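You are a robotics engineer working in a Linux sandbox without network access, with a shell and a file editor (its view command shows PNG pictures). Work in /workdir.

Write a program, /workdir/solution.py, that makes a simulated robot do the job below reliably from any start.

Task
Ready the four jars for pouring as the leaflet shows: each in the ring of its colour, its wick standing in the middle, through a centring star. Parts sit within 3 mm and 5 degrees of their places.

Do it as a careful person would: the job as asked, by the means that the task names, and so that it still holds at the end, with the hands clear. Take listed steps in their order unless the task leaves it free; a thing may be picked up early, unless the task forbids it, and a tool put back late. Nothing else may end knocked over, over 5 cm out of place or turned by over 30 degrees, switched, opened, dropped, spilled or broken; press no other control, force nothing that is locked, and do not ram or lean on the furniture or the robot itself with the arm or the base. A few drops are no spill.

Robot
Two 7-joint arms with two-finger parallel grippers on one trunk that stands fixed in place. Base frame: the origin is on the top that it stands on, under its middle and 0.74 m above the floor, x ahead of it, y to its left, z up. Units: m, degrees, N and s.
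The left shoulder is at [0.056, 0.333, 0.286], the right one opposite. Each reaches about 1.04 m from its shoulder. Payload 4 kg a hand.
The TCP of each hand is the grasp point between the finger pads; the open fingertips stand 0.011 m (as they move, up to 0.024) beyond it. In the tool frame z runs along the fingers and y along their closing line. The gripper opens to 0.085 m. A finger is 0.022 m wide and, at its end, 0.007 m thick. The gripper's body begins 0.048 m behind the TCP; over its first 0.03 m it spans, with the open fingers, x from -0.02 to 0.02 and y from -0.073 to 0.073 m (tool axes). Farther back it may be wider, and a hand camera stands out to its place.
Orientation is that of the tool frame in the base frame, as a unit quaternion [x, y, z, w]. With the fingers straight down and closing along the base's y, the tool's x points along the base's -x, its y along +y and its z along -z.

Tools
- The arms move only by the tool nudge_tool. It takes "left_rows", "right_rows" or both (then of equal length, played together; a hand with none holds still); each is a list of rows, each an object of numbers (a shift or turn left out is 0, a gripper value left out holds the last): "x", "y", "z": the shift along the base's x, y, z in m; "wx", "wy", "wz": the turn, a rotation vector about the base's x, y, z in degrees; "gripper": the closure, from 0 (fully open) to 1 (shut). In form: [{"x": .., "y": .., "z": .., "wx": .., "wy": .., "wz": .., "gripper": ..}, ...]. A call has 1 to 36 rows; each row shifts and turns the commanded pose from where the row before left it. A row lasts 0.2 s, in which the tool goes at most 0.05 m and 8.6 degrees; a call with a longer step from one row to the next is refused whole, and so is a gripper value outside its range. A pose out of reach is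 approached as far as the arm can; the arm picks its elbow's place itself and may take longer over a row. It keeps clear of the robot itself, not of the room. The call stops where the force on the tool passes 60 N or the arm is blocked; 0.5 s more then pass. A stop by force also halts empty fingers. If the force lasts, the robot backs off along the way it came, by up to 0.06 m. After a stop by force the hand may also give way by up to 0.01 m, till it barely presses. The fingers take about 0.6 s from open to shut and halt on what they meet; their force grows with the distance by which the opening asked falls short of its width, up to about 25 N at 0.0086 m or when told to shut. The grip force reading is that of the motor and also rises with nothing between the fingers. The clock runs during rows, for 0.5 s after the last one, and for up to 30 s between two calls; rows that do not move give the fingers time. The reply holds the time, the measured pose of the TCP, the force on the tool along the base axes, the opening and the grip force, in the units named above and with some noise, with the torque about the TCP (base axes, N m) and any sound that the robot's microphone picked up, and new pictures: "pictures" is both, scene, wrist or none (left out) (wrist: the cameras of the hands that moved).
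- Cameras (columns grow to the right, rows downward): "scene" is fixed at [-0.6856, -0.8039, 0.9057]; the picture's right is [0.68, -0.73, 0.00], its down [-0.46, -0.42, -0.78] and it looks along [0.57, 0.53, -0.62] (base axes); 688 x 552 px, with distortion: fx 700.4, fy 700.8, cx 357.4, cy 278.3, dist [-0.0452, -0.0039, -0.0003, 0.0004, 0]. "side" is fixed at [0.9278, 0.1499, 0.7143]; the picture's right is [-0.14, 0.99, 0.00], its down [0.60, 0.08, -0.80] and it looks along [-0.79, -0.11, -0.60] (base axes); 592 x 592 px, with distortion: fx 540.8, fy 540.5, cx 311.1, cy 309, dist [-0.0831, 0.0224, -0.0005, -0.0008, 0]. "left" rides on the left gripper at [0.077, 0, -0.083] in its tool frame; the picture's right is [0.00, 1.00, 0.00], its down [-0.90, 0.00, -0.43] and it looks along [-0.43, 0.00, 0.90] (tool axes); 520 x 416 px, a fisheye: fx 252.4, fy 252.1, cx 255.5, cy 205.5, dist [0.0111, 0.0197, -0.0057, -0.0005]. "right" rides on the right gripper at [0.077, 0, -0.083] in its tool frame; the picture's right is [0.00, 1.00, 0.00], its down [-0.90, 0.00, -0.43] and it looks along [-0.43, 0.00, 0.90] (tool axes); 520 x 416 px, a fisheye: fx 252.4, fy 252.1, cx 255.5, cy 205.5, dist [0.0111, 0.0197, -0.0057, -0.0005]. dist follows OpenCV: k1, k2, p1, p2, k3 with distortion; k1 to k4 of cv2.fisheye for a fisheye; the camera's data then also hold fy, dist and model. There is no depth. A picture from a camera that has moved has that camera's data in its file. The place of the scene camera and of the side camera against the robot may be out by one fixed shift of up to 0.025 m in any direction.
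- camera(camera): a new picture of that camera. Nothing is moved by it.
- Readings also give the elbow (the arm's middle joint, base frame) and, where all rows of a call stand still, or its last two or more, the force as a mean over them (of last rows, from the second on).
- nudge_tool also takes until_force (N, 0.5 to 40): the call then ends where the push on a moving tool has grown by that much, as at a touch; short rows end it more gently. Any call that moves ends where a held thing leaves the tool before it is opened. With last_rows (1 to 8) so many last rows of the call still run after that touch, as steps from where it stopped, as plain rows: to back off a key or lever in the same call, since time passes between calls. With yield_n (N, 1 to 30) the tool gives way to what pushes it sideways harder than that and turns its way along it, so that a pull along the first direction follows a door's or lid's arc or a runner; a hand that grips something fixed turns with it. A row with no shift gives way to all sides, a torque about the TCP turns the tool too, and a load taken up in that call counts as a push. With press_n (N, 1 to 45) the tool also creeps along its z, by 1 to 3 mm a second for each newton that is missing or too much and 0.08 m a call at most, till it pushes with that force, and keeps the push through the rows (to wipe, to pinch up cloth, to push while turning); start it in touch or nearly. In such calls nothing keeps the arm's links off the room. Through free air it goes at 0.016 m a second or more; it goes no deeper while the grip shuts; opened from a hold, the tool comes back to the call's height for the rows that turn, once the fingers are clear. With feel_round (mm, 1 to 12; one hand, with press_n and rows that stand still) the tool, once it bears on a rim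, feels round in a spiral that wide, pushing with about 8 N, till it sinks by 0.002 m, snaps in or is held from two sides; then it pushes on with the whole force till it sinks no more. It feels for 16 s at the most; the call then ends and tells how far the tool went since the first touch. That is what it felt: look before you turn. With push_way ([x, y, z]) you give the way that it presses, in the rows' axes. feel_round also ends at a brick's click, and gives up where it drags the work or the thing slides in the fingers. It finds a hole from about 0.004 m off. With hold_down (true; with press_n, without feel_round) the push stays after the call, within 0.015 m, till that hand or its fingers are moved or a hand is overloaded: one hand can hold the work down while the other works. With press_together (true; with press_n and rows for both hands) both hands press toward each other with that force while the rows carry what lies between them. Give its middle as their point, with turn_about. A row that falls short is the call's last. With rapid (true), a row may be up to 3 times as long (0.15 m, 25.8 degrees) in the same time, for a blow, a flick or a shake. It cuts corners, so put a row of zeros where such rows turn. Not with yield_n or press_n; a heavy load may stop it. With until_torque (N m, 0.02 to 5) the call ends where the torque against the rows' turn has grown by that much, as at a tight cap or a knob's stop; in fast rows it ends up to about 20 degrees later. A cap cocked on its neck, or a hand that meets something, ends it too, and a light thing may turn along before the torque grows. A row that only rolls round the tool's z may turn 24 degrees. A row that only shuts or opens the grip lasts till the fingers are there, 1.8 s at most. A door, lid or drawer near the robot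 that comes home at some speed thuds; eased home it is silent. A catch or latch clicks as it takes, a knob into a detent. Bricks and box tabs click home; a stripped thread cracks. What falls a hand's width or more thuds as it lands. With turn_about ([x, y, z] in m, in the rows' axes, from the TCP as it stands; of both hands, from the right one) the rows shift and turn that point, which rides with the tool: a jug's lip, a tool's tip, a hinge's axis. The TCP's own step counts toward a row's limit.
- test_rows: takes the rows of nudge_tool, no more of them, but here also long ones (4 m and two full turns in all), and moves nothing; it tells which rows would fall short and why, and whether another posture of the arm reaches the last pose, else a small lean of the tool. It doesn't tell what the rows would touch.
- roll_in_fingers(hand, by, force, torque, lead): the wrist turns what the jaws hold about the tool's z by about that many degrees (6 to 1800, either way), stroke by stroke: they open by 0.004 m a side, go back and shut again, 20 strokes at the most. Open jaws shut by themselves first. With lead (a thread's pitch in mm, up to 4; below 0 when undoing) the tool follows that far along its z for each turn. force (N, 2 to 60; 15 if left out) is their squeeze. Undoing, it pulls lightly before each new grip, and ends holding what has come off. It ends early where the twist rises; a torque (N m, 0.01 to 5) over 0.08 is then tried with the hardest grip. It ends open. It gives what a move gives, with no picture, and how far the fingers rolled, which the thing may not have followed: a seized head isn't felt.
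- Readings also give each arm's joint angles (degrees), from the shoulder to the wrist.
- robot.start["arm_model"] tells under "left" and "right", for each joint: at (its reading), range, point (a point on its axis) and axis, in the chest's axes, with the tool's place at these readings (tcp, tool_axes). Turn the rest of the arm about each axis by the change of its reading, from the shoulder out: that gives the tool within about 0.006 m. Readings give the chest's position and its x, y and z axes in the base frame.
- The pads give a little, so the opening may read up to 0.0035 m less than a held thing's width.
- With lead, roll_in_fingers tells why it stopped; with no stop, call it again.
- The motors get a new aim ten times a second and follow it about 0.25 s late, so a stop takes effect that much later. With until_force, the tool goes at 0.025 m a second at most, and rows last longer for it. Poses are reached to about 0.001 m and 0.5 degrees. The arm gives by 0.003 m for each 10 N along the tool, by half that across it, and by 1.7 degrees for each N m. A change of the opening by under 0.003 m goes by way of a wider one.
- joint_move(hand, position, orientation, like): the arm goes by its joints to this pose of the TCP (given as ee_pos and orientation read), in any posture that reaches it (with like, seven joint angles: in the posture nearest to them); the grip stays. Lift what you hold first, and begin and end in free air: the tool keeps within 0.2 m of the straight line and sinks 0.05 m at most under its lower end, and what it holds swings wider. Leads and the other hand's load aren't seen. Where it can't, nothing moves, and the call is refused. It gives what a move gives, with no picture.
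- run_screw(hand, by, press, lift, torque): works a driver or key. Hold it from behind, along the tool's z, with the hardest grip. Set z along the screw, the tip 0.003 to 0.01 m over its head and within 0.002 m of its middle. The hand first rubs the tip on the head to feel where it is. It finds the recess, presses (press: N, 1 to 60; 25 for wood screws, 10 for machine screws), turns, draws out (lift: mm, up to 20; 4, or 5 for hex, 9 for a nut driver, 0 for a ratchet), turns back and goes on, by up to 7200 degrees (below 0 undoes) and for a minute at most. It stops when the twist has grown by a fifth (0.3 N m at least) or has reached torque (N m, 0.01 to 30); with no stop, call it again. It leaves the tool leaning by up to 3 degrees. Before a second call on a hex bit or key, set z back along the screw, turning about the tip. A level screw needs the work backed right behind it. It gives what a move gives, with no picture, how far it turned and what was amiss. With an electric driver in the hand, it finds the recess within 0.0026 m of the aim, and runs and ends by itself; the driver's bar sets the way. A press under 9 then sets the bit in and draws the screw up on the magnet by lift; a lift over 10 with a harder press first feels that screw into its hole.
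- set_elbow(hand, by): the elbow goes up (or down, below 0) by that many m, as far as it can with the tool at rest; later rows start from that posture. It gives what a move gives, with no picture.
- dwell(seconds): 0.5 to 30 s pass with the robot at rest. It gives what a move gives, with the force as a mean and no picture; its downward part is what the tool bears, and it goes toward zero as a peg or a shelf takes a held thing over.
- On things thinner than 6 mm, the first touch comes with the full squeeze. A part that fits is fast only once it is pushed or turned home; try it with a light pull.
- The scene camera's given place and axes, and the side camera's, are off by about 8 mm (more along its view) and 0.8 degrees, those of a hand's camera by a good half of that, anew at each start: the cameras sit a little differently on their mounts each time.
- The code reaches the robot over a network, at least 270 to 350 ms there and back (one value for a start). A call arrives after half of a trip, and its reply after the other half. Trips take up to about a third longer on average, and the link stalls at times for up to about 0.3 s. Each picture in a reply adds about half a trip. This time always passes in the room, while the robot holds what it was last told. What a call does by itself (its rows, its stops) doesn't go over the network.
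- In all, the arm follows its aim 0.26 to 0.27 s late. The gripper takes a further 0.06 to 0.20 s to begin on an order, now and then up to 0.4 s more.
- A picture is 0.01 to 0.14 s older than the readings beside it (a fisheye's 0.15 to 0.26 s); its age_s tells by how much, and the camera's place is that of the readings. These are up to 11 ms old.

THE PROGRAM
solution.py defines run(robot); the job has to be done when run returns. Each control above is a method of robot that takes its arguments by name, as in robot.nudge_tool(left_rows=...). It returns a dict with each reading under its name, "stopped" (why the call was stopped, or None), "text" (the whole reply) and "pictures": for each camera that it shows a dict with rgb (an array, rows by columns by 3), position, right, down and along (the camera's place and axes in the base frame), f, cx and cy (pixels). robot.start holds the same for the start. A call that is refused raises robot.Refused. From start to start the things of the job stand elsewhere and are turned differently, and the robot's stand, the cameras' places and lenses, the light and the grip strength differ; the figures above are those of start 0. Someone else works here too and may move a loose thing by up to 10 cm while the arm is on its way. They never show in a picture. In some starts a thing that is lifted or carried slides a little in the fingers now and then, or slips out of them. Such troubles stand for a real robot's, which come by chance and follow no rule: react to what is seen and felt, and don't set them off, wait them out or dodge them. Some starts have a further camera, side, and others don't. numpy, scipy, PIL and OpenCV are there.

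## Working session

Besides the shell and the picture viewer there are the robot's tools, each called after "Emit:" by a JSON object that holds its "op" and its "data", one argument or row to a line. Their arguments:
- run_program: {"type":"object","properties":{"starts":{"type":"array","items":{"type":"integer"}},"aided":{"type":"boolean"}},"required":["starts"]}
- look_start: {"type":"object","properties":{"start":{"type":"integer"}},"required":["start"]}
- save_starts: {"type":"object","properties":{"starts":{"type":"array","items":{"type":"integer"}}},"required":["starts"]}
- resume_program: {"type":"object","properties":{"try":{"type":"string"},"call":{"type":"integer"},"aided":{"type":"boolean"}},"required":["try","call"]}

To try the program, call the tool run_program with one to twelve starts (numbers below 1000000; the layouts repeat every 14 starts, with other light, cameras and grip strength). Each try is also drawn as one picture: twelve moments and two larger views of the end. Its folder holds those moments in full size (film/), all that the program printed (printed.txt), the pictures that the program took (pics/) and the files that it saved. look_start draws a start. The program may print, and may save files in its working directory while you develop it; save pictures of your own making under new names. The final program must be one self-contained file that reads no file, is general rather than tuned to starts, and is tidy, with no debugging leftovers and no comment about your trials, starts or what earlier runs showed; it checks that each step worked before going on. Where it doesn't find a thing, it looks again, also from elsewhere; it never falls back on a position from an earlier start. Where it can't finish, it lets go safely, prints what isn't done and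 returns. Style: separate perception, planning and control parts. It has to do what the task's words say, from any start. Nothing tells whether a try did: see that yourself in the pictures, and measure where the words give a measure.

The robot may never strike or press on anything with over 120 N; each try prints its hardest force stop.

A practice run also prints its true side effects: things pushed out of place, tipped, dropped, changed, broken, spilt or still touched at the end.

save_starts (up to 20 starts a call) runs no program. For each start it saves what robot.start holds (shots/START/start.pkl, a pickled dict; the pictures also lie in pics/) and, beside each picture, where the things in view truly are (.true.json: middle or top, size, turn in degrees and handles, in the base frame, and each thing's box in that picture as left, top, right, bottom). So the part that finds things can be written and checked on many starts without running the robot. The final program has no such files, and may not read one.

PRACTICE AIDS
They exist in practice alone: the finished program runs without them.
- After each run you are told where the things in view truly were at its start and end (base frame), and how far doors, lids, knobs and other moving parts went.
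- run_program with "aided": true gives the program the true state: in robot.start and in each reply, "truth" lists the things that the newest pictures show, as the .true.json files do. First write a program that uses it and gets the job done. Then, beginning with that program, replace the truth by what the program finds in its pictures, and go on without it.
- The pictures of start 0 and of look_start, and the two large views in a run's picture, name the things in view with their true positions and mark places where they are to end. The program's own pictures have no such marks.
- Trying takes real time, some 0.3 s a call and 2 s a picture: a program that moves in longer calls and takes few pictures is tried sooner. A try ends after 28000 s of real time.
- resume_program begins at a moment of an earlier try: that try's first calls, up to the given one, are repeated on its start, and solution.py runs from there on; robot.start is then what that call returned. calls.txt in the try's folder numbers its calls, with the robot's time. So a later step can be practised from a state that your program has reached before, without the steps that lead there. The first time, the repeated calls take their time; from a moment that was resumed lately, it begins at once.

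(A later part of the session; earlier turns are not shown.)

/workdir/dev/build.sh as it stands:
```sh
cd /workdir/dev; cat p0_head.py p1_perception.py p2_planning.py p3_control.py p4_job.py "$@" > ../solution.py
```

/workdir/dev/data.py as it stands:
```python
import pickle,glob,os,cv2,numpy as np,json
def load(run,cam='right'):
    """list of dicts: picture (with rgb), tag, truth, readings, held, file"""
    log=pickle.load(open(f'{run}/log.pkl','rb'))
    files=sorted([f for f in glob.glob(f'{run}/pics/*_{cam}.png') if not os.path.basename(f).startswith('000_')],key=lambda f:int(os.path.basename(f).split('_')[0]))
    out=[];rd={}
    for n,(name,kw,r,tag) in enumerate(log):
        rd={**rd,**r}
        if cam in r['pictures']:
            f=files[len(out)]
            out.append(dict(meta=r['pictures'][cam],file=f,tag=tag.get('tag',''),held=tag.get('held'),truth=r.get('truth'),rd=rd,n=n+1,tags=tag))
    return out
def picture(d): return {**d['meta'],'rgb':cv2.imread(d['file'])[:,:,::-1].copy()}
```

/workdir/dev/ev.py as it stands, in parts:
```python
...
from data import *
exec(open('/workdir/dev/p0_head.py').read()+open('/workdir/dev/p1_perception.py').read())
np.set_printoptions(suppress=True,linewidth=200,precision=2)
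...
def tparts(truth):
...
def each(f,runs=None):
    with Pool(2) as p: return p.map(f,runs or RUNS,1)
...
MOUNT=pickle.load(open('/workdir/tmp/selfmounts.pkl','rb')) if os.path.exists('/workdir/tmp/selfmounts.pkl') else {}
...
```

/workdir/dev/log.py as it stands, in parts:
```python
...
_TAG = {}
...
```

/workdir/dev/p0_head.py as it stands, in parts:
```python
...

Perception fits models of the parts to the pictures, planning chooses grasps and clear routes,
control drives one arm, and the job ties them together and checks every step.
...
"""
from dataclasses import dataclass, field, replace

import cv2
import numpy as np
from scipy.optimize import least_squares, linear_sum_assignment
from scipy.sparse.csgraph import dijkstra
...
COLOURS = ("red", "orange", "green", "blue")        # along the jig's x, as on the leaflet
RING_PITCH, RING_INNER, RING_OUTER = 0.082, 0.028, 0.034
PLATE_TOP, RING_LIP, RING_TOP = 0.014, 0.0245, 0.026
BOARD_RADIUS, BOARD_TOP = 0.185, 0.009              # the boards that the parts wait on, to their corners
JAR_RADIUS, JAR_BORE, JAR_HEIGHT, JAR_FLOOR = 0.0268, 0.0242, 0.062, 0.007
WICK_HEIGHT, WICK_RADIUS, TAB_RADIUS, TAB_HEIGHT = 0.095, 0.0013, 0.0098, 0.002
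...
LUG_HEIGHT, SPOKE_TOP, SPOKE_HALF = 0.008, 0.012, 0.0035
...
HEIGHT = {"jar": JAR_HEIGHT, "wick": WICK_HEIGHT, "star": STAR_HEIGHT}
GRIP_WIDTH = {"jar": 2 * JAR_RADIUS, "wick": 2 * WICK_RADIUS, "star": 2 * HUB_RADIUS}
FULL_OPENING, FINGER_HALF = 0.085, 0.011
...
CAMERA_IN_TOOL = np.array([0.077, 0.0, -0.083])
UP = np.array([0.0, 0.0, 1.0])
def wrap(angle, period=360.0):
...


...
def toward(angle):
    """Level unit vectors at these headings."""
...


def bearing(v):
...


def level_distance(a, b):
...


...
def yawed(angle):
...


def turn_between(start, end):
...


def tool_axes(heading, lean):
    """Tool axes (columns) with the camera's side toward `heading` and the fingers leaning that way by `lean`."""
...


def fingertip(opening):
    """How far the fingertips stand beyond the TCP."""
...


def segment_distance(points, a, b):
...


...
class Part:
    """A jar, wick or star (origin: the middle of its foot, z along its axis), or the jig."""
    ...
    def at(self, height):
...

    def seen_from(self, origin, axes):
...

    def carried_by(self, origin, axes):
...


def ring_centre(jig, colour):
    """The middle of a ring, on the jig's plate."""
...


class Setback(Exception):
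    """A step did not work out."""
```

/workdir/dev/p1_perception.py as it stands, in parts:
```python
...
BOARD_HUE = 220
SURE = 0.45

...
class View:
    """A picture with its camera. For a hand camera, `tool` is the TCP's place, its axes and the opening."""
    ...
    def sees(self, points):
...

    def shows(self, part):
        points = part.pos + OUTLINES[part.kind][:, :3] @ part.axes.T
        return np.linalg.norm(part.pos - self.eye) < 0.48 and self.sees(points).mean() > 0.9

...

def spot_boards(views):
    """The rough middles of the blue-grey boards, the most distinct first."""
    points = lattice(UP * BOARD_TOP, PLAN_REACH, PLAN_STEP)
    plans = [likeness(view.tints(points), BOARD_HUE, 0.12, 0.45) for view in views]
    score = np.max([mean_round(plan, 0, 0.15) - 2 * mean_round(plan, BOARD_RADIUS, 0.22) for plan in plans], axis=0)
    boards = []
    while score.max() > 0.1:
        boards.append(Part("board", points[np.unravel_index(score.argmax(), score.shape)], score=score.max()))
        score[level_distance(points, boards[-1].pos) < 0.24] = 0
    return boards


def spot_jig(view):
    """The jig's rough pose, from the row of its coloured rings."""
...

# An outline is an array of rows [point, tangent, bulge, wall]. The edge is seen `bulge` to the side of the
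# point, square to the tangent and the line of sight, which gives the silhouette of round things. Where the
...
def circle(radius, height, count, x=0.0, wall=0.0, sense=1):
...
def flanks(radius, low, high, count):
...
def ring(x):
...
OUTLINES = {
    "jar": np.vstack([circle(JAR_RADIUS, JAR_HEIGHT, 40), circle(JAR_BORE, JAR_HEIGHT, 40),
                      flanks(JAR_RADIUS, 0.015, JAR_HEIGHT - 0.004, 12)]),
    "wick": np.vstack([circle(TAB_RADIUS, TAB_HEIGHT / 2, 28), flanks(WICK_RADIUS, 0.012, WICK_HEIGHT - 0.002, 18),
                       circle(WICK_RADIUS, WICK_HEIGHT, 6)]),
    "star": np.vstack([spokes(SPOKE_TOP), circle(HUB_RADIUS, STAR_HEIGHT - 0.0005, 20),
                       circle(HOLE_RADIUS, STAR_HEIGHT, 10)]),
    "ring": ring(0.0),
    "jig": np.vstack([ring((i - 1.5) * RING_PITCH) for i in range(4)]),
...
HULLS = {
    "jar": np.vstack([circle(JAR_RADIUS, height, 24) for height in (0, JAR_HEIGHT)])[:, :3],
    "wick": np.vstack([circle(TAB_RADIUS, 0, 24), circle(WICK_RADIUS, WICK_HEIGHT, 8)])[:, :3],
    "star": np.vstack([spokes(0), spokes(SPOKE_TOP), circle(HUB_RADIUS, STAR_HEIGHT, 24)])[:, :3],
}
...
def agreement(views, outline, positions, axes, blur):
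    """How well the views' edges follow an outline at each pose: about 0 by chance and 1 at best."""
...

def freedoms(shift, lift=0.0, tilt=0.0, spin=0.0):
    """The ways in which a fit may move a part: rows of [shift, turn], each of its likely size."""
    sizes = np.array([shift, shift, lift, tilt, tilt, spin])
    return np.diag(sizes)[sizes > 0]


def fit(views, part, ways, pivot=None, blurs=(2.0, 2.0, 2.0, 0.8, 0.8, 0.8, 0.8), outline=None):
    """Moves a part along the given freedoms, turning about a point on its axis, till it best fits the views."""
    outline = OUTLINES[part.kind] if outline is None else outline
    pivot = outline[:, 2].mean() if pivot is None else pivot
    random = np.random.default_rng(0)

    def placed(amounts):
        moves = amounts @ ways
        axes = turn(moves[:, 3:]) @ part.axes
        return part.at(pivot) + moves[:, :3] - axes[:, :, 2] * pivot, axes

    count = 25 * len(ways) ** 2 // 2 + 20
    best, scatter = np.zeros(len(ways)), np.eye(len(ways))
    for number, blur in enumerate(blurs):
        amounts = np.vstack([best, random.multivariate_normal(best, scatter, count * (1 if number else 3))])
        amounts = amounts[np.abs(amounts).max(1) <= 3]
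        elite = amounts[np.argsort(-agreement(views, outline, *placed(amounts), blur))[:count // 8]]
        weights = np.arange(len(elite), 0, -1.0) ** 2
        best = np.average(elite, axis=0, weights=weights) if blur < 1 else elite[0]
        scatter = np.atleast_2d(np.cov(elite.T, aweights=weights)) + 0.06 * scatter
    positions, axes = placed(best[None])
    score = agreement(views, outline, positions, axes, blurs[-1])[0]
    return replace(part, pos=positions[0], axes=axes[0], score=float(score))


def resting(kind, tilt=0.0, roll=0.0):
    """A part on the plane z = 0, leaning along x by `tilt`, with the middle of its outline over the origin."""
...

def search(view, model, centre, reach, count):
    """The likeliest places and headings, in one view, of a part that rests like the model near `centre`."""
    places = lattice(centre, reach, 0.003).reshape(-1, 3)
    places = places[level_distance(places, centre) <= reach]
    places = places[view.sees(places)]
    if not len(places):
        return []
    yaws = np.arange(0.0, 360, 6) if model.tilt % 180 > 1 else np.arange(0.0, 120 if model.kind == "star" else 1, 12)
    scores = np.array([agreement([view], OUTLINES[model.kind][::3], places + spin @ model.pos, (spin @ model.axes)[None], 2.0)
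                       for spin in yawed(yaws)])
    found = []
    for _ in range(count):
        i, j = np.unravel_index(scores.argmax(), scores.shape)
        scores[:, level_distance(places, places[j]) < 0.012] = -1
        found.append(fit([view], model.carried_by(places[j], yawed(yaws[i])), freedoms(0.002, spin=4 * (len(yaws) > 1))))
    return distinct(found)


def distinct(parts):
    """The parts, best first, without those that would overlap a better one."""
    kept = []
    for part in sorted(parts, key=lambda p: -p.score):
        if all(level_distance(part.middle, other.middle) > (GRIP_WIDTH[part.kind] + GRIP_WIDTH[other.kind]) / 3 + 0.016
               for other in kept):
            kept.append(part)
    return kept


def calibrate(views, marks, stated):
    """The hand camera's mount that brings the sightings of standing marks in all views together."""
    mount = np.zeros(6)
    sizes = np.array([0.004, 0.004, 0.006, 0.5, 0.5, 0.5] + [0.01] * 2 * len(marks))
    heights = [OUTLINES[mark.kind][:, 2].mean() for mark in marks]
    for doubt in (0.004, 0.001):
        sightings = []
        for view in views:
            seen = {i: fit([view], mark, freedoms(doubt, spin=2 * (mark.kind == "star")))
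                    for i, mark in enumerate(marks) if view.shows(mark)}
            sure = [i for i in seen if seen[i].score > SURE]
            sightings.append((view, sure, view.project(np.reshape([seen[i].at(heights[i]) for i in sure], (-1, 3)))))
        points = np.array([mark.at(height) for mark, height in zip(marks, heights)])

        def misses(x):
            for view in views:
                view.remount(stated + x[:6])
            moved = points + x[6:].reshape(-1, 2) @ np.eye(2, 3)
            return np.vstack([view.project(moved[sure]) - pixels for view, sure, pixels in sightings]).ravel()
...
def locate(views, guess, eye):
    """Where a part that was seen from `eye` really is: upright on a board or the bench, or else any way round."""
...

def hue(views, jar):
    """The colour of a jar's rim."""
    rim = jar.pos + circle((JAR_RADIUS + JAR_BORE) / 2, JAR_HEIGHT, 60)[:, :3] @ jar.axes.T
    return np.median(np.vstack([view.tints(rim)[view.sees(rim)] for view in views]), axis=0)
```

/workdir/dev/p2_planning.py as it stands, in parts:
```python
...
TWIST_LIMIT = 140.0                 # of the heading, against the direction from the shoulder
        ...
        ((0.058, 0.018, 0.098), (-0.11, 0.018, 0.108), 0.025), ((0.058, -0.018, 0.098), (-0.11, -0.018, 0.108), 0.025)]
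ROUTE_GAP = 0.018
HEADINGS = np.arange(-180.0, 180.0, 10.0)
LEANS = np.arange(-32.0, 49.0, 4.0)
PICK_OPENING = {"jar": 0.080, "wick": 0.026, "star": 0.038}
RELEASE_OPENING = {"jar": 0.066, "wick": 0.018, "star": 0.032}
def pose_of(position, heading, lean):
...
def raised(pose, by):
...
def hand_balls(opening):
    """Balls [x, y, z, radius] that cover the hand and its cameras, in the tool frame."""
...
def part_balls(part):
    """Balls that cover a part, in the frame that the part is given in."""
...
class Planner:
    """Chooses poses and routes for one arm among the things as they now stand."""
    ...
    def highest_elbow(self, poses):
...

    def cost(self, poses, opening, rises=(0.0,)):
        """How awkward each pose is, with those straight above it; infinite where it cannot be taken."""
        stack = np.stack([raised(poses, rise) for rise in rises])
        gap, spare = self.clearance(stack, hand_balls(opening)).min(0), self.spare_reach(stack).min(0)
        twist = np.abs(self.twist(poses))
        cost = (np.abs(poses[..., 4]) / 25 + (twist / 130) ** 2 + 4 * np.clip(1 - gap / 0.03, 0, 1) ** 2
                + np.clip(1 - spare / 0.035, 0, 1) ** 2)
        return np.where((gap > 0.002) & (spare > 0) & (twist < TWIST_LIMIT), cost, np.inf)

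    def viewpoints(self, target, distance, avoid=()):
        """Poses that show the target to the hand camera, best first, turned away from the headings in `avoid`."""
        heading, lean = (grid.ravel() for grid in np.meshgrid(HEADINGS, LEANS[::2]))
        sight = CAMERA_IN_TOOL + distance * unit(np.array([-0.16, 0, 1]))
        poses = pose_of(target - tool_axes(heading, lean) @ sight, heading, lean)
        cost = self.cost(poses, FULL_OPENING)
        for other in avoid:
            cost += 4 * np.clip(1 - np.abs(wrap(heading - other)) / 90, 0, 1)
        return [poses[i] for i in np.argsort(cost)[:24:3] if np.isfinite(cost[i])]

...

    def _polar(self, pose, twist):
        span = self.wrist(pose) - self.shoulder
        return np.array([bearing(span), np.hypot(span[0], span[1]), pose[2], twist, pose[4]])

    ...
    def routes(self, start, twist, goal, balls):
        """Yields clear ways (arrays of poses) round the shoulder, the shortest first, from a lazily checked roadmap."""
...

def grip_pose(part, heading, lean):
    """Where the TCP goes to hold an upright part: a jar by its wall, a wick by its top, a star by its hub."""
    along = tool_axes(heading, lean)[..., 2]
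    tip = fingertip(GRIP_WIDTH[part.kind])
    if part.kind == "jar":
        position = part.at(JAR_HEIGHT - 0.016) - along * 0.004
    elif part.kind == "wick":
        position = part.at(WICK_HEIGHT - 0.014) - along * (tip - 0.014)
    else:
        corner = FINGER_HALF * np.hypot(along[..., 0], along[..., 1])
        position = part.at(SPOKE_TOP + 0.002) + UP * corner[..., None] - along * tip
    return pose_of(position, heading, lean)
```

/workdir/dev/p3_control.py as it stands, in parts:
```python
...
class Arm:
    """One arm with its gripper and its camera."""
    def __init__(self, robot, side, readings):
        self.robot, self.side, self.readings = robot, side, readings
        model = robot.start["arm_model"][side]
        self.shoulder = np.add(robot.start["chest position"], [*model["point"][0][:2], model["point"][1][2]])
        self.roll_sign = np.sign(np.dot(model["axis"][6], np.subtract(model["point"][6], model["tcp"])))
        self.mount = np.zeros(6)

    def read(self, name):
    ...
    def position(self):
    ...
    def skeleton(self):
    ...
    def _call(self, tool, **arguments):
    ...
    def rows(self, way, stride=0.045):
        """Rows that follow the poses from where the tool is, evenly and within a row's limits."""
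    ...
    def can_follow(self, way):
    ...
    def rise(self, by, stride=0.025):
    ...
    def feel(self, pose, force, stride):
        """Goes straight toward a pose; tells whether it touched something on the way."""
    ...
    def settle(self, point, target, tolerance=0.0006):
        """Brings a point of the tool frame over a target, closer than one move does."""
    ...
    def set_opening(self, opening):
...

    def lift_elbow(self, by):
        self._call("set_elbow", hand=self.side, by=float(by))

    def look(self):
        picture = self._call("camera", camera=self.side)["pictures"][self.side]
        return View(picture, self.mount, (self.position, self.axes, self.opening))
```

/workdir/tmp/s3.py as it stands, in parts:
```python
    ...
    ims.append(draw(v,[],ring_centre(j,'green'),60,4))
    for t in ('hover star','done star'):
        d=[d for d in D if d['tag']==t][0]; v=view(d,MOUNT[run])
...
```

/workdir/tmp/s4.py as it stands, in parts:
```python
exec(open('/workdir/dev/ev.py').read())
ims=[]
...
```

```bash
cd /workdir && python - <<'E'
s=open('dev/p1_perception.py').read()
s=s.replace("SURE = 0.45",'''JAR_TINTS = {"red": (0.27, 0.05, 0), "orange": (0.03, 0.13, 0), "green": (-0.26, -0.1, 0), "blue": (-0.11, -0.21, 0)}
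FOUND = {"jar": 0.58, "wick": 0.45, "star": 0.42, "ring": 0.5, "jig": 0.55}    # least agreement, anywhere
PRESENT = 0.28                                                                 # and where a thing is expected
FALLEN = {"jar": [(90, 0)], "wick": [(95, 0)], "star": []}                     # tilt and roll''')
s=s.replace("seen[i].score > SURE","seen[i].score > FOUND[marks[i].kind]")
s=s.replace('''def hue(views, jar):
    """The colour of a jar's rim."""''','''def rim_tint(views, jar):''')
s+='''def name_colours(views, jars, colours):
    """The jars, each with that one of the colours which suits its rim."""
    tints = np.reshape([rim_tint(views, jar) for jar in jars], (-1, 1, 3))
    misfit = ((tints - np.reshape([JAR_TINTS[colour] for colour in colours], (-1, 3))) ** 2).sum(-1)
    return [replace(jars[i], colour=colours[j]) for i, j in zip(*linear_sum_assignment(misfit)) if misfit[i, j] < 0.06]


def find_parts(views, models, centre, reach):
    """The parts near `centre` that rest like one of the models and that the views agree on."""
    found = []
    for model in models:
        eyes = {guess: view.eye for view in views for guess in search(view, model, centre, reach, 8) if guess.score > 0.33}
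        found += [locate(views, guess, eyes[guess]) for guess in distinct(eyes)]
    return distinct(part for part in found if part.score > FOUND[part.kind]
                    and (part.kind != "wick" or score(views, part, OUTLINES["tab"]) > PRESENT))


def spot_layout(views):
    """The jig and the boards beside it, roughly; the last view counts most."""
    jigs = [spot_jig(view) for view in views]
    jig = jigs[-1] if jigs[-1].score > 0.8 else max(jigs, key=lambda jig: jig.score)
    if jig.score < 0.55:
        return None, spot_boards(views)[:2]
    return jig, [board for board in spot_boards(views) if level_distance(board.pos, jig.pos) < 0.65][:2]


def jig_outline(filled):
    """The jig's outline when jars stand in the rings of these colours."""
    return np.vstack([OUTLINES["jar" if colour in filled else "ring"]
                      + np.pad([(i - 1.5) * RING_PITCH, 0, PLATE_TOP * (colour in filled)], (0, 5))
                      for i, colour in enumerate(COLOURS)])


class Grip:
    """How a part sits in the fingers. So close to the camera only changes are trusted, against the first view."""

    def __init__(self, view, part):
        origin, axes, _ = view.tool
        self.origin = part
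        centred = replace(part, pos=part.pos - axes[:, 1] * ((hold_point(part) - origin) @ axes[:, 1]))
        seen = fit([view], centred, freedoms(0.001, 0.001, spin=4 * (part.kind == "star")))
        if seen.score < PRESENT:
            seen = centred
        self.bias = (seen.pos - centred.pos) @ axes
        self.part = replace(centred, axes=seen.axes).seen_from(origin, axes)

    def follow(self, view):
        """Takes up the simplest slip between the pads that explains the view."""
        origin, axes, _ = view.tool
        origin = origin + axes @ self.bias
        expected = self.part.carried_by(origin, axes)
        slide = np.pad([axes[:, 0] * 0.002, UP * HEIGHT[expected.kind] / 10], ((0, 0), (0, 3)))
        swing = np.vstack([slide, [0, 0, 0, *axes[:, 1] * 6]])
        options = [replace(expected, score=score([view], expected)), fit([view], expected, slide), fit([view], expected, swing)]
        best = options[np.argmax([option.score - 0.08 * i for i, option in enumerate(options)])]
        if best.score > PRESENT:
            self.part = best.seen_from(origin, axes)


'''
s=s.replace('''def freedoms(''','''def score(views, part, outline=None):
    outline = OUTLINES[part.kind] if outline is None else outline
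    return float(agreement(views, outline, part.pos[None], part.axes[None], 0.8)[0])


def freedoms(''')
s=s.replace('''    score = agreement(views, outline, positions, axes, blurs[-1])[0]
    return replace(part, pos=positions[0], axes=axes[0], score=float(score))''','''    part = replace(part, pos=positions[0], axes=axes[0])
    return replace(part, score=score(views, part, outline))''')
s=s.replace("def fit(views, part, ways, pivot=None, blurs=(2.0, 2.0, 2.0, 0.8, 0.8, 0.8, 0.8), outline=None):","def fit(views, part, ways, outline=None):").replace("    pivot = outline[:, 2].mean() if pivot is None else pivot\n","    pivot = outline[:, 2].mean()\n").replace("enumerate(blurs)","enumerate((2.0, 2.0, 2.0, 0.8, 0.8, 0.8, 0.8))")
s=s.replace('''    "ring": ring(0.0),''','''    "tab": circle(TAB_RADIUS, TAB_HEIGHT / 2, 28),
    "wick tip": np.vstack([flanks(WICK_RADIUS, WICK_HEIGHT - 0.019, WICK_HEIGHT - 0.002, 8),
                           circle(WICK_RADIUS, WICK_HEIGHT, 6)]),
    "ring": ring(0.0),''')
# avoid shadowing the name score
a=s.index('def spot_boards'); b=s.index('# An outline is')
t=s[a:b]
import re
t=re.sub(r'(?<![.\w])score(?!=)','match',t).replace("> 0.1:","> 0.25:")
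s=s[:a]+t+s[b:]
open('dev/p1_perception.py','w').write(s)

s=open('dev/p0_head.py').read()
s=s.replace('''class Setback''','''def hold_point(part):
    """The point of a part's axis that goes between the pads."""
    standing = {"jar": 0.043, "wick": 0.068, "star": 0.019}
    return part.at(standing[part.kind]) if part.tilt < 45 else part.middle


class Setback''').replace("least_squares, ","").replace("field, replace\n","field, replace\nfrom itertools import islice\n")
open('dev/p0_head.py','w').write(s)

s=open('dev/p2_planning.py').read()
a=s.index('    def viewpoints'); b=s.index('    def _polar')
s=s[:a]+'''    def viewpoints(self, target, distance, start, others=(), slant=(0, 35)):
        """Poses that show the target to the hand camera, best first: near `start`, and unlike the other views."""
        heading, lean, sight = (grid.ravel() for grid in np.meshgrid(HEADINGS, LEANS[np.abs(LEANS) < 50], (-6, 2, 10, 18)))
        eyes = target - distance * tool_axes(heading, lean - sight)[..., 2]
        poses = pose_of(eyes - tool_axes(heading, lean) @ CAMERA_IN_TOOL, heading, lean)
        cost = self.cost(poses, FULL_OPENING) + np.abs(sight - 8) / 25 + np.abs(self.twist(poses) - self.twist(start)) / 200
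        cost[(np.abs(lean - sight) < slant[0]) | (np.abs(lean - sight) > slant[1]) | (poses[:, 2] < HOVER - 0.01)] = np.inf
        for view in others:
            cost += 3 * np.clip(1 - np.abs(wrap(heading - bearing(view.tool[1][:, 0]))) / 90, 0, 1)
            cost += 4 * np.clip(1 - level_distance(eyes, view.eye) / (0.45 * distance), 0, 1)
        return best_poses(poses, cost)

    def picks(self, part, goal):
        """Poses that take a part so that it can be set at its goal, best first."""
        heading, lean = np.meshgrid(HEADINGS + (part.yaw - goal.yaw if part.tilt < 12 else bearing(part.axes[:, 2])), LEANS)
        picks = grip_pose(part, heading, lean)
        cost = self.cost(picks, PICK_OPENING[part.kind], (0, 0.05, 0.1))
        askew = np.abs(toward(heading + 90) @ part.axes[:, 2])
        cost += np.where(askew < 0.2, 15 * askew, np.inf)
        places = grip_pose(goal, *np.meshgrid(HEADINGS, LEANS))
        place_cost, place_twist = self.cost(places, RELEASE_OPENING[part.kind], (0, 0.05, 0.1)), self.twist(places)
        pitch = np.degrees(np.arctan2(toward(heading) @ part.axes[:, 2], part.axes[2, 2]))
        row = np.round((lean + pitch - LEANS[0]) / (LEANS[1] - LEANS[0])).astype(int)
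        cost[(row < 0) | (row >= len(LEANS))] = np.inf
        row = row.clip(0, len(LEANS) - 1)
        onward = place_cost[row] + np.abs(place_twist[row] - self.twist(picks)[..., None]) / 200
        if part.kind == "star":
            onward[np.abs(wrap(HEADINGS - heading[..., None] + part.yaw - goal.yaw, 120)) > 5] = np.inf
        return best_poses(picks.reshape(-1, 5), (cost + onward.min(-1)).ravel())

    def places(self, held, goal):
        """Poses that set a held part at its goal, best first."""
        poses = np.array([place_pose(held, goal, heading) for heading in HEADINGS])
        return best_poses(poses, self.cost(poses, RELEASE_OPENING[held.kind], (0, 0.05, 0.1), slack=0.005))

'''+s[b:]
s=s[:s.index('def grip_pose')]+'''def best_poses(poses, cost):
    """A few of the cheapest poses that differ from each other."""
    chosen = []
    while len(chosen) < 8 and np.isfinite(cost.min()):
        chosen.append(poses[cost.argmin()])
        cost = np.where((np.abs(wrap(poses[:, 3:] - chosen[-1][3:])) < [25, 10]).all(1), np.inf, cost)
    return chosen


def grip_pose(part, heading, lean):
    """Where the TCP goes to hold a part, with the fingertips clear of what is under them."""
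    along = tool_axes(heading, lean)[..., 2]
    tips = hold_point(part) + along * {"jar": 0.016, "wick": 0.015, "star": 0.007}[part.kind]
    floor = part.at(SPOKE_TOP)[2] if part.kind == "star" else (part.pos + HULLS[part.kind] @ part.axes.T)[:, 2].min()
    lacking = np.maximum(0, floor + 0.002 + FINGER_HALF * np.hypot(along[..., 0], along[..., 1]) - tips[..., 2])
    back = fingertip(GRIP_WIDTH[part.kind]) + lacking / np.maximum(-along[..., 2], 0.5)
    return pose_of(tips - along * back[..., None], heading, lean)


def place_pose(held, goal, heading):
    """The pose, near a heading, at which a part (given in the tool frame) stands upright at its goal."""
    lean = np.degrees(np.arctan2(held.axes[0, 2], -held.axes[2, 2]))
    if held.kind == "star":
        heading = heading + wrap(goal.yaw - bearing(tool_axes(heading, lean) @ held.axes[:, 0]), 120)
    return pose_of(goal.pos - tool_axes(heading, lean) @ held.pos, heading, lean)


def over(pose):
    """The pose lifted to where the fingers pass over every standing part."""
    return raised(pose, max(HOVER - pose[2], 0.05))


'''
s=s.replace("LEANS = np.arange(-32.0, 49.0, 4.0)","LEANS = np.arange(-60.0, 85.0, 4.0)").replace("ROUTE_GAP = 0.018","ROUTE_GAP = 0.018\nHOVER = 0.155                       # height of the TCP from which an empty hand comes down")
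s=s.replace("def cost(self, poses, opening, rises=(0.0,)):","def cost(self, poses, opening, rises=(0.0,), slack=0.0):").replace("np.where((gap > 0.002) & (spare > 0) & (twist < TWIST_LIMIT), cost, np.inf)","np.where((gap > 0.005 - slack) & (spare > -slack) & (twist < TWIST_LIMIT + 2000 * slack), cost, np.inf)")
open('dev/p2_planning.py','w').write(s)

s=open('dev/p3_control.py').read()
s=s.replace('''        self.mount = np.zeros(6)
''','''        camera = View(robot.start["pictures"][side])
        self.mount = np.concatenate([(camera.eye - self.position) @ self.axes,
                                     turn_between(np.eye(3), self.axes.T @ camera.axes)])
''')
s=s.replace('''    def look(self):''','''    def wait(self, seconds):
        self._call("dwell", seconds=seconds)

    def look(self):''')
open('dev/p3_control.py','w').write(s)
E
cat > dev/p4_job.py <<'E'
# ======================================================================================
# The job
# ======================================================================================

KINDS = ("jar", "wick", "star")     # in the leaflet's order
SEAT = {"jar": 0.0, "wick": JAR_FLOOR, "star": JAR_HEIGHT - LUG_HEIGHT}     # over the jig's plate
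ENTRY = {"jar": RING_TOP - PLATE_TOP, "wick": JAR_HEIGHT - JAR_FLOOR,       # over the seat: where a part can first catch
         "star": JAR_FLOOR + WICK_HEIGHT - JAR_HEIGHT}
HOME = {"jar": 0.008, "wick": 0.035, "star": 0.0045}                        # and from where it finds its seat alone
OFFSET_LIMIT = {"jar": 0.003, "wick": 0.002, "star": 0.0022}
YAW_LIMIT = 3.0
ATTEMPTS = 5


class Job:
    """What is known of the bench, and the steps that change it."""

    def __init__(self, robot):
        self.robot = robot
        readings = dict(robot.start)
        self.arm, self.idle_arm = Arm(robot, "right", readings), Arm(robot, "left", readings)
        self.jig, self.boards = None, []
        self.loose = []         # parts that are not in their places yet
        self.seated = {}        # parts that were seen in their places, by kind and colour
        self.spots = []         # where parts stood at first
        self.grip = None

    # ---- moving about

    def planner(self, without=None, near=None):
        parts = [part for part in [*self.loose, *self.seated.values()] if part is not without]
        areas = [(board.pos, board.pos, BOARD_RADIUS + 0.025) for board in self.boards]
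        if self.jig:
            areas.append((ring_centre(self.jig, COLOURS[0]), ring_centre(self.jig, COLOURS[-1]), 0.14))
            areas += [(board.pos, self.jig.pos, 0.12) for board in self.boards]
        areas += [(part.pos, part.pos, 0.1) for part in self.loose + ([self.grip.origin] if self.grip else [])]
        return Planner(self.arm.shoulder, self.idle_arm.skeleton(), areas, self.jig, parts)

    def travel(self, goals, opening=None):
        """Goes to the first of the poses to which there is a clear way that the arm can follow."""
        arm, planner = self.arm, self.planner()
        balls = hand_balls(max(arm.opening, opening or 0))
        if self.grip:
            balls = np.vstack([balls, part_balls(self.grip.part)])
        for goal in goals:
            for way in islice(planner.routes(arm.pose, arm.twist, goal, balls), 4):
                if arm.can_follow(way):
                    arm.follow(way, opening)
                    arm.lift_elbow(planner.highest_elbow(arm.pose)[2])
                    return goal
        raise Setback("there is no clear way within reach")

    def look_at(self, target, distance, others=(), **options):
        self.travel(self.planner().viewpoints(target, distance, self.arm.pose, others, **options),
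                    None if self.grip else FULL_OPENING)
        return self.arm.look()

    def look_round(self, target, distances, views=()):
        views = list(views)
        for distance in distances:
            views.append(self.look_at(target, distance, views))
        return views

    # ---- finding things

    def choose_arm(self, places):
        """Takes the arm that is nearer to the work, and swings the other one out of its way."""
        self.arm, self.idle_arm = sorted((self.arm, self.idle_arm), key=lambda arm: max(
            [level_distance(place, arm.shoulder) for place in places], default=0))
        idle = self.idle_arm
        aside = idle.shoulder * [1, 1, 0] + 0.48 * toward(23.0 * np.sign(idle.shoulder[1])) + UP * 0.35
        idle.follow(pose_of(aside, *idle.pose[3:]))

    def find_layout(self):
        """Finds the jig and the boards, and returns a view of the jig from high above."""
        views = [View(picture) for picture in self.robot.start["pictures"].values()]
        self.jig, self.boards = spot_layout(views)
        places = [thing.pos for thing in [self.jig, *self.boards] if thing]
        self.choose_arm(places)
        lookouts = [self.arm.shoulder * [1, 1, 0] + 0.4 * toward(-np.sign(self.arm.shoulder[1]) * angle)
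                    for angle in (40.0, -20.0, 100.0, 160.0)]
        for lookout in places + lookouts:
            with suppress(Setback):
                views.append(self.look_at(lookout, 0.42))
                self.jig, self.boards = spot_layout(views)
                if self.jig and self.jig.score > 0.8 and len(self.boards) == 2:
                    return views[-1]
        raise Setback("the jig and its two boards were not found")

    def survey(self):
        """Looks at the jig and each board from several sides, calibrates the camera on them and measures everything."""
        jig_views = self.look_round(self.jig.pos, (0.25, 0.25), [self.overview])
        self.jig = fit(jig_views[-1:], self.jig, freedoms(0.008, spin=3))
        marks = [Part("ring", ring_centre(self.jig, colour) * [1, 1, 0]) for colour in COLOURS]
        board_views = []
        for board in self.boards:
            view = self.look_at(board.pos, 0.4)
            board.pos = next((seen.pos for seen in spot_boards([view]) if level_distance(seen.pos, board.pos) < 0.12), board.pos)
            board_views.append(self.look_round(board.pos, (0.29, 0.27), [view]))
            marks += [part for kind in ("jar", "star")
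                      for part in search(board_views[-1][1], resting(kind), board.pos, BOARD_RADIUS - 0.02, 6)
                      if part.score > FOUND[kind]]
        self.arm.mount, checks = calibrate(sum(board_views, jig_views), marks, self.arm.mount)
        self.jig = fit(jig_views, self.jig, freedoms(0.003, spin=1))
        if checks < 8 or self.jig.score < FOUND["jig"]:
            raise Setback("the views of the bench do not agree")
        for board, views in zip(self.boards, board_views):
            self.note(views[1:], [resting(kind) for kind in KINDS], board.pos, BOARD_RADIUS)
        self.spots = [part.pos for part in self.loose if part.tilt < 1]

    def known(self, kind):
        return [part for part in [*self.loose, *self.seated.values()] if part.kind == kind]

    def note(self, views, models, centre, reach):
        """Forgets the loose parts that the views no longer show, and adds those that they show anew."""
        self.loose = [part for part in self.loose if not has_gone(views, part)]
        for kind in KINDS[::-1]:
            known = self.known(kind)
            if len(known) < len(COLOURS):
                found = find_parts(views, [model for model in models if model.kind == kind], centre, reach)
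                found = [part for part in found if not any(overlap(part, other) for other in known + self.loose)]
                found = found[:len(COLOURS) - len(known)]
                if kind == "jar":
                    found = name_colours(views, found, [c for c in COLOURS if c not in [jar.colour for jar in known]])
                self.loose += found

    def take_stock(self, centre, distance=0.28, reach=0.22):
        centre = centre * [1, 1, 0] + UP * BOARD_TOP
        views = self.look_round(centre, (distance, distance))
        self.note(views, [resting(kind) for kind in KINDS], centre, reach)
        self.note(views, [resting(kind, *pose) for kind in KINDS for pose in FALLEN[kind]], centre, reach)

    def look_for(self, kind, place):
        """Looks round a place, then over the boards and the jig, till all parts of the kind are known."""
        stations = sorted((thing.pos for thing in [self.jig, *self.boards]), key=lambda pos: level_distance(pos, place))
        for centre, distance, reach in [(place, 0.28, 0.22)] + [(pos, 0.33, 0.29) for pos in stations]:
            if len(self.known(kind)) == len(COLOURS):
                return
            with suppress(Setback):
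                self.take_stock(centre, distance, reach)

    def check_jig(self, view):
        """Makes sure that the jig stands where it did; if not, finds it again."""
        outline = jig_outline([colour for kind, colour in self.seated if kind == "jar"])
        shown = outline[view.sees(self.jig.pos + outline[:, :3] @ self.jig.axes.T)]
        if fit([view], self.jig, freedoms(0.0007), shown).score > 0.22:
            return True
        views = self.look_round(self.jig.pos, (0.33, 0.33))
        guesses = [guess for view in views for guess in search(view, replace(self.jig, pos=np.zeros(3)), self.jig.pos, 0.13, 3, outline)]
        jig = max((fit(views, guess, freedoms(0.002, spin=1), outline) for guess in guesses), key=lambda jig: jig.score)
        if jig.score < PRESENT:
            raise Setback("the jig is not where it was")
        self.seated = {key: part.seen_from(self.jig.pos, self.jig.axes).carried_by(jig.pos, jig.axes)
                       for key, part in self.seated.items()}
        self.jig = jig
        return False

    # ---- handling parts

    def seat(self, kind, colour):
        """A part as it is to end."""
        base = ring_centre(self.jig, colour) if kind == "jar" else self.seated["jar", colour].pos
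        return Part(kind, base + UP * SEAT[kind], self.jig.axes, colour)

    def spare_spot(self, part):
        """The part as it would stand on a free place on the boards."""
        def room(spot):
            return min([segment_distance(spot, other.pos, other.at(HEIGHT[other.kind]))
                        for other in self.loose if other is not part] + [0.12])

        return Part(part.kind, max(self.spots, key=lambda spot: room(spot) - 0.05 * level_distance(spot, part.pos)),
                    self.jig.axes, part.colour)

    def held(self):
        """The held part where it now is."""
        part = self.grip.part
        if self.arm.opening < 0.4 * GRIP_WIDTH[part.kind]:
            raise Setback(f"the {part.kind} is no longer in the fingers")
        return part.carried_by(self.arm.position, self.arm.axes)

    def in_jig(self, part):
        return min(level_distance(part.pos, ring_centre(self.jig, colour)) for colour in COLOURS) < 0.02

    def pick(self, part, goal):
        arm, kind = self.arm, part.kind
        hover = self.travel([over(pose) for pose in self.planner(part).picks(part, goal)], PICK_OPENING[kind])
        if not self.in_jig(part):
            view = arm.look()
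            seen = fit([view], part, freedoms(0.0015, spin=2))
            gone = [other for other in self.loose if has_gone([view], other)]
            if seen.score < PRESENT or level_distance(seen.pos, part.pos) > 0.003:
                gone.append(part)
            if gone:
                self.loose = [other for other in self.loose if other not in gone]
                raise Setback(f"a {gone[0].kind} is not where it was")
            part.pos = (part.pos + seen.pos) / 2
        pose = grip_pose(part, *hover[3:])
        arm.follow(raised(pose, 0.02 if kind == "star" else 0.045), stride=0.025)
        arm.settle(np.zeros(3), pose[:3], 0.001)
        if arm.feel(pose, 5, 0.005) and arm.position[2] > pose[2] + 0.004:
            self.loose.remove(part)
            raise Setback(f"the fingers met something above the {kind}")
        arm.set_opening(0)
        self.loose.remove(part)
        if abs(arm.opening - GRIP_WIDTH[kind]) > min(0.004, 0.7 * GRIP_WIDTH[kind]):
            raise Setback(f"the fingers did not take the {kind}")
        self.grip = Grip(arm.look(), part)
        arm.rise(0.025 + ENTRY[kind] * self.in_jig(part))
        self.held()

    def line_up(self, goal, height):
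        """Follows any slip of the held part and brings it upright over its goal."""
        self.held()
        self.grip.follow(self.arm.look())
        self.arm.follow(raised(place_pose(self.grip.part, goal, self.arm.pose[3]), height), stride=0.02)

    def lower(self, goal, offset):
        """Lowers the held part by feel; returns how far over its goal it stopped."""
        arm = self.arm
        for height in (ENTRY[goal.kind] + 0.005, 0.011, -0.008)[goal.kind == "jar":]:
            arm.settle(self.grip.part.pos, goal.pos + offset)
            if arm.feel(raised(arm.pose, goal.pos[2] + height - self.held().pos[2]), 3, 0.004 if height > 0 else 0.0025):
                break
        gap = self.held().pos[2] - goal.pos[2]
        if 0.0015 < gap < 0.012 and goal.kind != "wick":
            arm.feel(raised(arm.pose, -gap - 0.005), 10, 0.0025)
        return self.held().pos[2] - goal.pos[2]

    def carry(self, goal):
        poses = self.planner().places(self.grip.part, goal)
        self.travel([raised(pose, ENTRY[goal.kind] + 0.025) for pose in poses])
        self.held()

    def place(self, goal):
        """Sets the held part at its goal, trying a little to either side where it catches, and lets go."""
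        arm, kind = self.arm, goal.kind
        for ahead, aside in ((0, 0), (0, 0), (2, 0), (-2, 0), (0, 2), (0, -2), (4, 0), (-4, 0)):
            self.line_up(goal, ENTRY[kind] + 0.015)
            gap = self.lower(goal, yawed(arm.pose[3]) @ [ahead / 1000, aside / 1000, 0])
            if gap < HOME[kind]:
                return self.let_go()
            arm.rise(max(ENTRY[kind] + 0.015 - gap, 0.01))
        raise Setback(f"the {kind} does not go down to its seat")

    def let_go(self):
        arm = self.arm
        arm.set_opening(min(arm.opening + 0.014, FULL_OPENING))
        self.grip = None
        if arm.position[2] < HOVER:
            arm.follow(over(arm.pose), stride=0.025)

    def free_hand(self):
        """Puts back what the hand still holds, or else sets it down below, and comes up."""
        if self.grip:
            with suppress(Setback):
                origin = self.grip.origin
                goal = origin if origin.tilt < 1 and not self.in_jig(origin) else self.spare_spot(self.held())
                self.held()
                self.carry(goal)
                return self.place(goal)
            with suppress(Setback):
                self.arm.feel(raised(self.arm.pose, -self.held().pos[2] - 0.005), 3, 0.005)
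        self.let_go()
        self.arm.wait(1)

    def set_aside(self, part):
        """Stands a part upright on a board."""
        goal = self.spare_spot(part)
        self.pick(part, goal)
        self.carry(goal)
        self.place(goal)
        self.look_for(part.kind, goal.pos)

    def inspect(self, kind, colour):
        """Looks whether a part is in its place and notes it as seated or, if it is off, as loose."""
        goal = self.seat(kind, colour)
        self.seated[kind, colour] = goal
        try:
            view = self.look_at(goal.pos * [1, 1, 0] + UP * 0.05, 0.2, slant=(4, 8) if kind == "wick" else (12, 28))
        finally:
            del self.seated[kind, colour]
        jar = fit([view], self.seat("jar", colour), freedoms(0.0015))
        part = jar
        if kind != "jar":
            part = fit([view], goal, freedoms(0.002, spin=4 * (kind == "star")))
            part.pos += self.seated["jar", colour].pos - jar.pos
        if min(part.score, jar.score) < PRESENT:
            raise Setback(f"the {kind} is not to be seen in its place")
        offset, twist = level_distance(part.pos, goal.pos), abs(wrap(part.yaw - goal.yaw))
        threaded = kind != "star" or fit([view], replace(self.seat("wick", colour), pos=jar.at(JAR_FLOOR)),
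                                         freedoms(0.001), OUTLINES["wick tip"]).score > PRESENT
        if offset > OFFSET_LIMIT[kind] or twist > YAW_LIMIT or not threaded:
            self.loose.append(part)
            if not threaded:
                self.set_aside(part)
                del self.seated["wick", colour]
                raise Setback("the wick did not come through the star")
            raise Setback(f"the {kind} is {offset * 1000:.1f} mm and {twist:.1f} degrees off its place")
        self.seated[kind, colour] = replace(part, pos=(part.pos + goal.pos) / 2)

    def next_part(self, goal):
        """The loose part to bring to a goal: the nearest that suits, upright if possible."""
        for kind in KINDS:
            self.look_for(kind, self.arm.position)
        suitable = [part for part in self.loose
                    if part.kind == goal.kind and (part.kind != "jar" or part.colour == goal.colour)]
        if not suitable:
            raise Setback(f"no {goal.kind} for this ring was found")
        return min(suitable, key=lambda part: level_distance(part.pos, goal.pos) + (part.tilt > 30))

    def fill(self, kind, colour):
        """Brings one part to its place and checks it there."""
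        goal = self.seat(kind, colour)
        part = self.next_part(goal)
        if part.tilt > 5:
            return self.set_aside(part)
        self.pick(part, goal)
        self.carry(goal)
        if not self.check_jig(self.arm.look()):
            goal = self.seat(kind, colour)
            self.carry(goal)
        self.place(goal)
        self.inspect(kind, colour)

    def open_steps(self):
        """What is left to do, in the leaflet's order and from the end of the jig that is farthest from the parts."""
        def nearness(step):
            return -sum(level_distance(part.pos, ring_centre(self.jig, step[1])) for part in self.loose if part.kind == step[0])

        return [step for kind in KINDS for step in sorted(((kind, colour) for colour in COLOURS), key=nearness)
                if step not in self.seated]

    def work(self):
        self.overview = self.find_layout()
        self.survey()
        attempts, unchecked = Counter(), list(COLOURS[::-1])
        while True:
            steps = [(kind, colour) for kind, colour in self.open_steps() if attempts[kind, colour] < ATTEMPTS
                     and all((below, colour) in self.seated for below in KINDS[:KINDS.index(kind)])]
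            try:
                if steps:
                    attempts[steps[0]] += 1
                    self.fill(*steps[0])
                elif not unchecked:
                    return
                elif ("star", colour := unchecked.pop(0)) in self.seated:
                    self.inspect("star", colour)
            except Setback as setback:
                print(f"Setback: {setback}")
                self.free_hand()

    def withdraw(self):
        if self.grip:
            self.free_hand()
        if self.jig:
            self.look_at(self.jig.pos, 0.4)


def run(robot):
    job = Job(robot)
    try:
        job.work()
    except Setback as setback:
        print(f"Stopped: {setback}")
    finally:
        with suppress(Setback):
            job.withdraw()
    missing = [f"the {kind} of the {colour} ring" for kind in KINDS for colour in COLOURS if (kind, colour) not in job.seated]
    print("Not done: " + ", ".join(missing) if missing else "All four jars are ready for pouring.")
E
python - <<'E'
import os; os.chdir('/workdir')
s=open('dev/p0_head.py').read()
s=s.replace("from dataclasses","from collections import Counter\nfrom contextlib import suppress\nfrom dataclasses")
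open('dev/p0_head.py','w').write(s)
s=open('dev/p1_perception.py').read()
s=s.replace('''def distinct(parts):''','''def overlap(part, other):
    return level_distance(part.middle, other.middle) < (GRIP_WIDTH[part.kind] + GRIP_WIDTH[other.kind]) / 3 + 0.016


def has_gone(views, part):
    """Whether the views that would show a part no longer do."""
    views = [view for view in views if view.shows(part, 0.33)]
    return bool(views) and all(fit([view], part, freedoms(0.001)).score < PRESENT for view in views)


def distinct(parts):''').replace('''        if all(level_distance(part.middle, other.middle) > (GRIP_WIDTH[part.kind] + GRIP_WIDTH[other.kind]) / 3 + 0.016
               for other in kept):''','''        if not any(overlap(part, other) for other in kept):''')
s=s.replace("def shows(self, part):","def shows(self, part, within):").replace("self.eye) < 0.48 and","self.eye) < within and").replace("view.shows(mark)","view.shows(mark, 0.48)")
s=s.replace("def search(view, model, centre, reach, count):","def search(view, model, centre, reach, count, outline=None):")
s=s.replace('''    yaws = np.arange(0.0, 360, 6) if model.tilt % 180 > 1 else np.arange(0.0, 120 if model.kind == "star" else 1, 12)
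    scores = np.array([agreement([view], OUTLINES[model.kind][::3],''','''    outline = OUTLINES[model.kind] if outline is None else outline
    yaws = np.arange(*((0, 360, 6) if model.tilt > 1 else {"star": (0, 120, 12), "jig": (-40, 41, 2)}.get(model.kind, [1])))
    scores = np.array([agreement([view], outline[::3],''')
s=s.replace('''freedoms(0.002, spin=4 * (len(yaws) > 1))))
    return distinct(found)''','''freedoms(0.002, spin=4 * (len(yaws) > 1)), outline))
    return found''')
open('dev/p1_perception.py','w').write(s)
s=open('dev/p4_job.py').read()
s=s.replace("for part in search(board_views[-1][1], resting(kind), board.pos, BOARD_RADIUS - 0.02, 6)","for part in distinct(search(board_views[-1][1], resting(kind), board.pos, BOARD_RADIUS - 0.02, 6))")
open('dev/p4_job.py','w').write(s)
s=open('dev/p3_control.py').read()
s=s.replace('''    def lift_elbow(self, by):
        self._call("set_elbow", hand=self.side, by=float(by))
''','''    def lift_elbow(self, height):
        """Brings the elbow back up toward a height once it has sagged well below it."""
        sag = height - self.read("elbow")[2]
        if sag > 0.04:
            with suppress(Setback):
                self._call("set_elbow", hand=self.side, by=float(sag))
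''')
open('dev/p3_control.py','w').write(s)
E
cat >> dev/log.py <<'E'
_KIND={'class jar':'jar','tabbed wick':'wick','centring star':'star','pouring jig':'jig'}
def _true():
    out=[]
    for t in _R.truth or []:
        k=_KIND.get(t['name'])
        if k:
            p=np.array([*t['centre'][:2],t['foot_top_z'][0]])
            if k=='star': p-=toward(t['yaw']+90.)*.0066
            out.append(Part(k,p,yawed(t['yaw']),score=t['tilt']))
    return out
def _d(p):
    if not isinstance(p,Part): return str(np.round(p,3)) if isinstance(p,np.ndarray) else str(p) if isinstance(p,(str,bool)) else f'{p:.4f}' if isinstance(p,float) else ''
    s=f'<{p.kind} {p.colour} {p.pos.round(4)} t{p.tilt:.0f} s{p.score:.2f}'
    T=[t for t in _true() if t.kind==p.kind]
    if T:
        t=min(T,key=lambda t:np.linalg.norm(t.pos-p.pos))
        if np.linalg.norm(t.pos-p.pos)<.06: s+=f' err{((p.pos-t.pos)*1e3).round(1)} tt{t.score}'+(f' y{wrap(p.yaw-t.yaw,120):.1f}' if p.kind in('star','jig') else '')
    return s+'>'
def _trace(cls,name,after=lambda s,a:[]):
    f=getattr(cls,name)
    def g(s,*a,**k):
        old=_TAG.get('tag',''); _TAG['tag']=name
        try: r=f(s,*a,**k)
        except Setback: print(f'{len(_R.log)} {_R.clock} {name} FAILED',*map(_d,a)); raise
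        finally: _TAG['tag']=old
        print(f'{len(_R.log)} {_R.clock} {name}',*map(_d,after(s,a)),_d(r)); return r
    setattr(cls,name,g)
_held=lambda s,a:[s.grip.part.carried_by(s.arm.position,s.arm.axes),s.arm.pose[3:].round(),s.arm.opening]
_trace(Job,'find_layout',lambda s,a:[s.jig,*s.boards]); _trace(Job,'survey',lambda s,a:[s.arm.mount*[1e3,1e3,1e3,1,1,1],s.jig]+[x for p in s.loose for x in('\n  ',p)])
_trace(Job,'take_stock',lambda s,a:[a[0]]+[x for p in s.loose for x in('\n  ',p)]); _trace(Job,'check_jig'); _trace(Job,'pick',lambda s,a:[a[0].kind,a[0].pos,s.grip.bias*1e3,s.arm.pose[3:].round()])
_trace(Job,'line_up',_held); _trace(Job,'lower'); _trace(Job,'set_aside'); _trace(Job,'free_hand'); _trace(Job,'inspect',lambda s,a:[s.seated[a]]); _trace(Job,'carry')
E
sh dev/build.sh log.py && python -c "import solution" && python -m pyflakes solution.py 2>&1 | head; wc solution.py
```

```text
python3.13: No module named pyflakes
 1387  8011 69028 solution.py
```

```bash
cd /workdir && cat > tmp/t11.py <<'E'
exec(open('/workdir/dev/ev.py').read())
def one(run):
    D=load(run); rows={k:[] for k in ('tip','notip','jar','wick','star','nojar','nowick','nostar','jig','nojig')}
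    for i,d in enumerate(D):
        if d['tag'][:4] not in('done','hove','over'): continue
        v=view(d,MOUNT[run]); P=tparts(d['truth'])
        near=lambda k:min([p for p in P if p.kind==k],key=lambda p:level_distance(p.pos,v.tool[0]))
        if d['tag']=='done star':
            s=fit([v],near('star'),freedoms(.001,spin=2))
            rows['tip'].append(fit([v],Part('wick',s.pos-UP*.047),freedoms(.0006),OUTLINES['wick tip']).score)
        if d['tag']=='hover star':
            s=fit([v],near('star'),freedoms(.001,spin=2))
            rows['notip'].append(fit([v],Part('wick',s.pos-UP*.047),freedoms(.0006),OUTLINES['wick tip']).score)
        if d['tag'][:4]=='hove':
            for p in P:
                if p.kind!='jig' and p.pos[2]<.012 and v.shows(p,.33):
                    rows[p.kind].append(fit([v],p,freedoms(.001)).score)
                    q=replace(p,pos=p.pos+toward(i*50.)*.03)
                    if v.shows(q,.33): rows['no'+p.kind].append(fit([v],q,freedoms(.001)).score)
        if d['tag'][:4]=='over':
            j=near('jig'); ol=jig_outline([c for c in COLOURS if any(p.kind=='jar' and np.linalg.norm(p.pos-ring_centre(j,c))<.005 for p in P)])
            for k,jj in (('jig',j),('nojig',replace(j,pos=j.pos+toward(i*50.)*.03))):
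                sh=ol[v.sees(jj.pos+ol[:,:3]@jj.axes.T)]; rows[k].append(fit([v],jj,freedoms(.0007),sh).score)
    return rows
R=each(one)
for k in R[0]:
    A=np.array(sum([r[k] for r in R],[])); print(k,len(A),np.percentile(A,[0,3,10,50,90,97,100]))
E
python tmp/t11.py
```

```text
tip 56 [0.18 0.21 0.33 0.44 0.56 0.63 0.69]
notip 58 [-0.12 -0.1  -0.09 -0.01  0.11  0.18  0.25]
jar 84 [0.6  0.61 0.66 0.73 0.8  0.82 0.87]
wick 130 [0.6  0.61 0.67 0.74 0.8  0.83 0.85]
star 266 [0.5  0.53 0.57 0.65 0.72 0.74 0.76]
nojar 82 [-0.05 -0.05 -0.03  0.01  0.08  0.09  0.11]
nowick 103 [-0.12 -0.07 -0.03  0.02  0.13  0.22  0.3 ]
nostar 214 [-0.04 -0.02 -0.    0.04  0.08  0.1   0.12]
jig 167 [0.22 0.29 0.4  0.6  0.73 0.76 0.79]
nojig 167 [-0.08 -0.05 -0.04  0.03  0.11  0.19  0.28]
```

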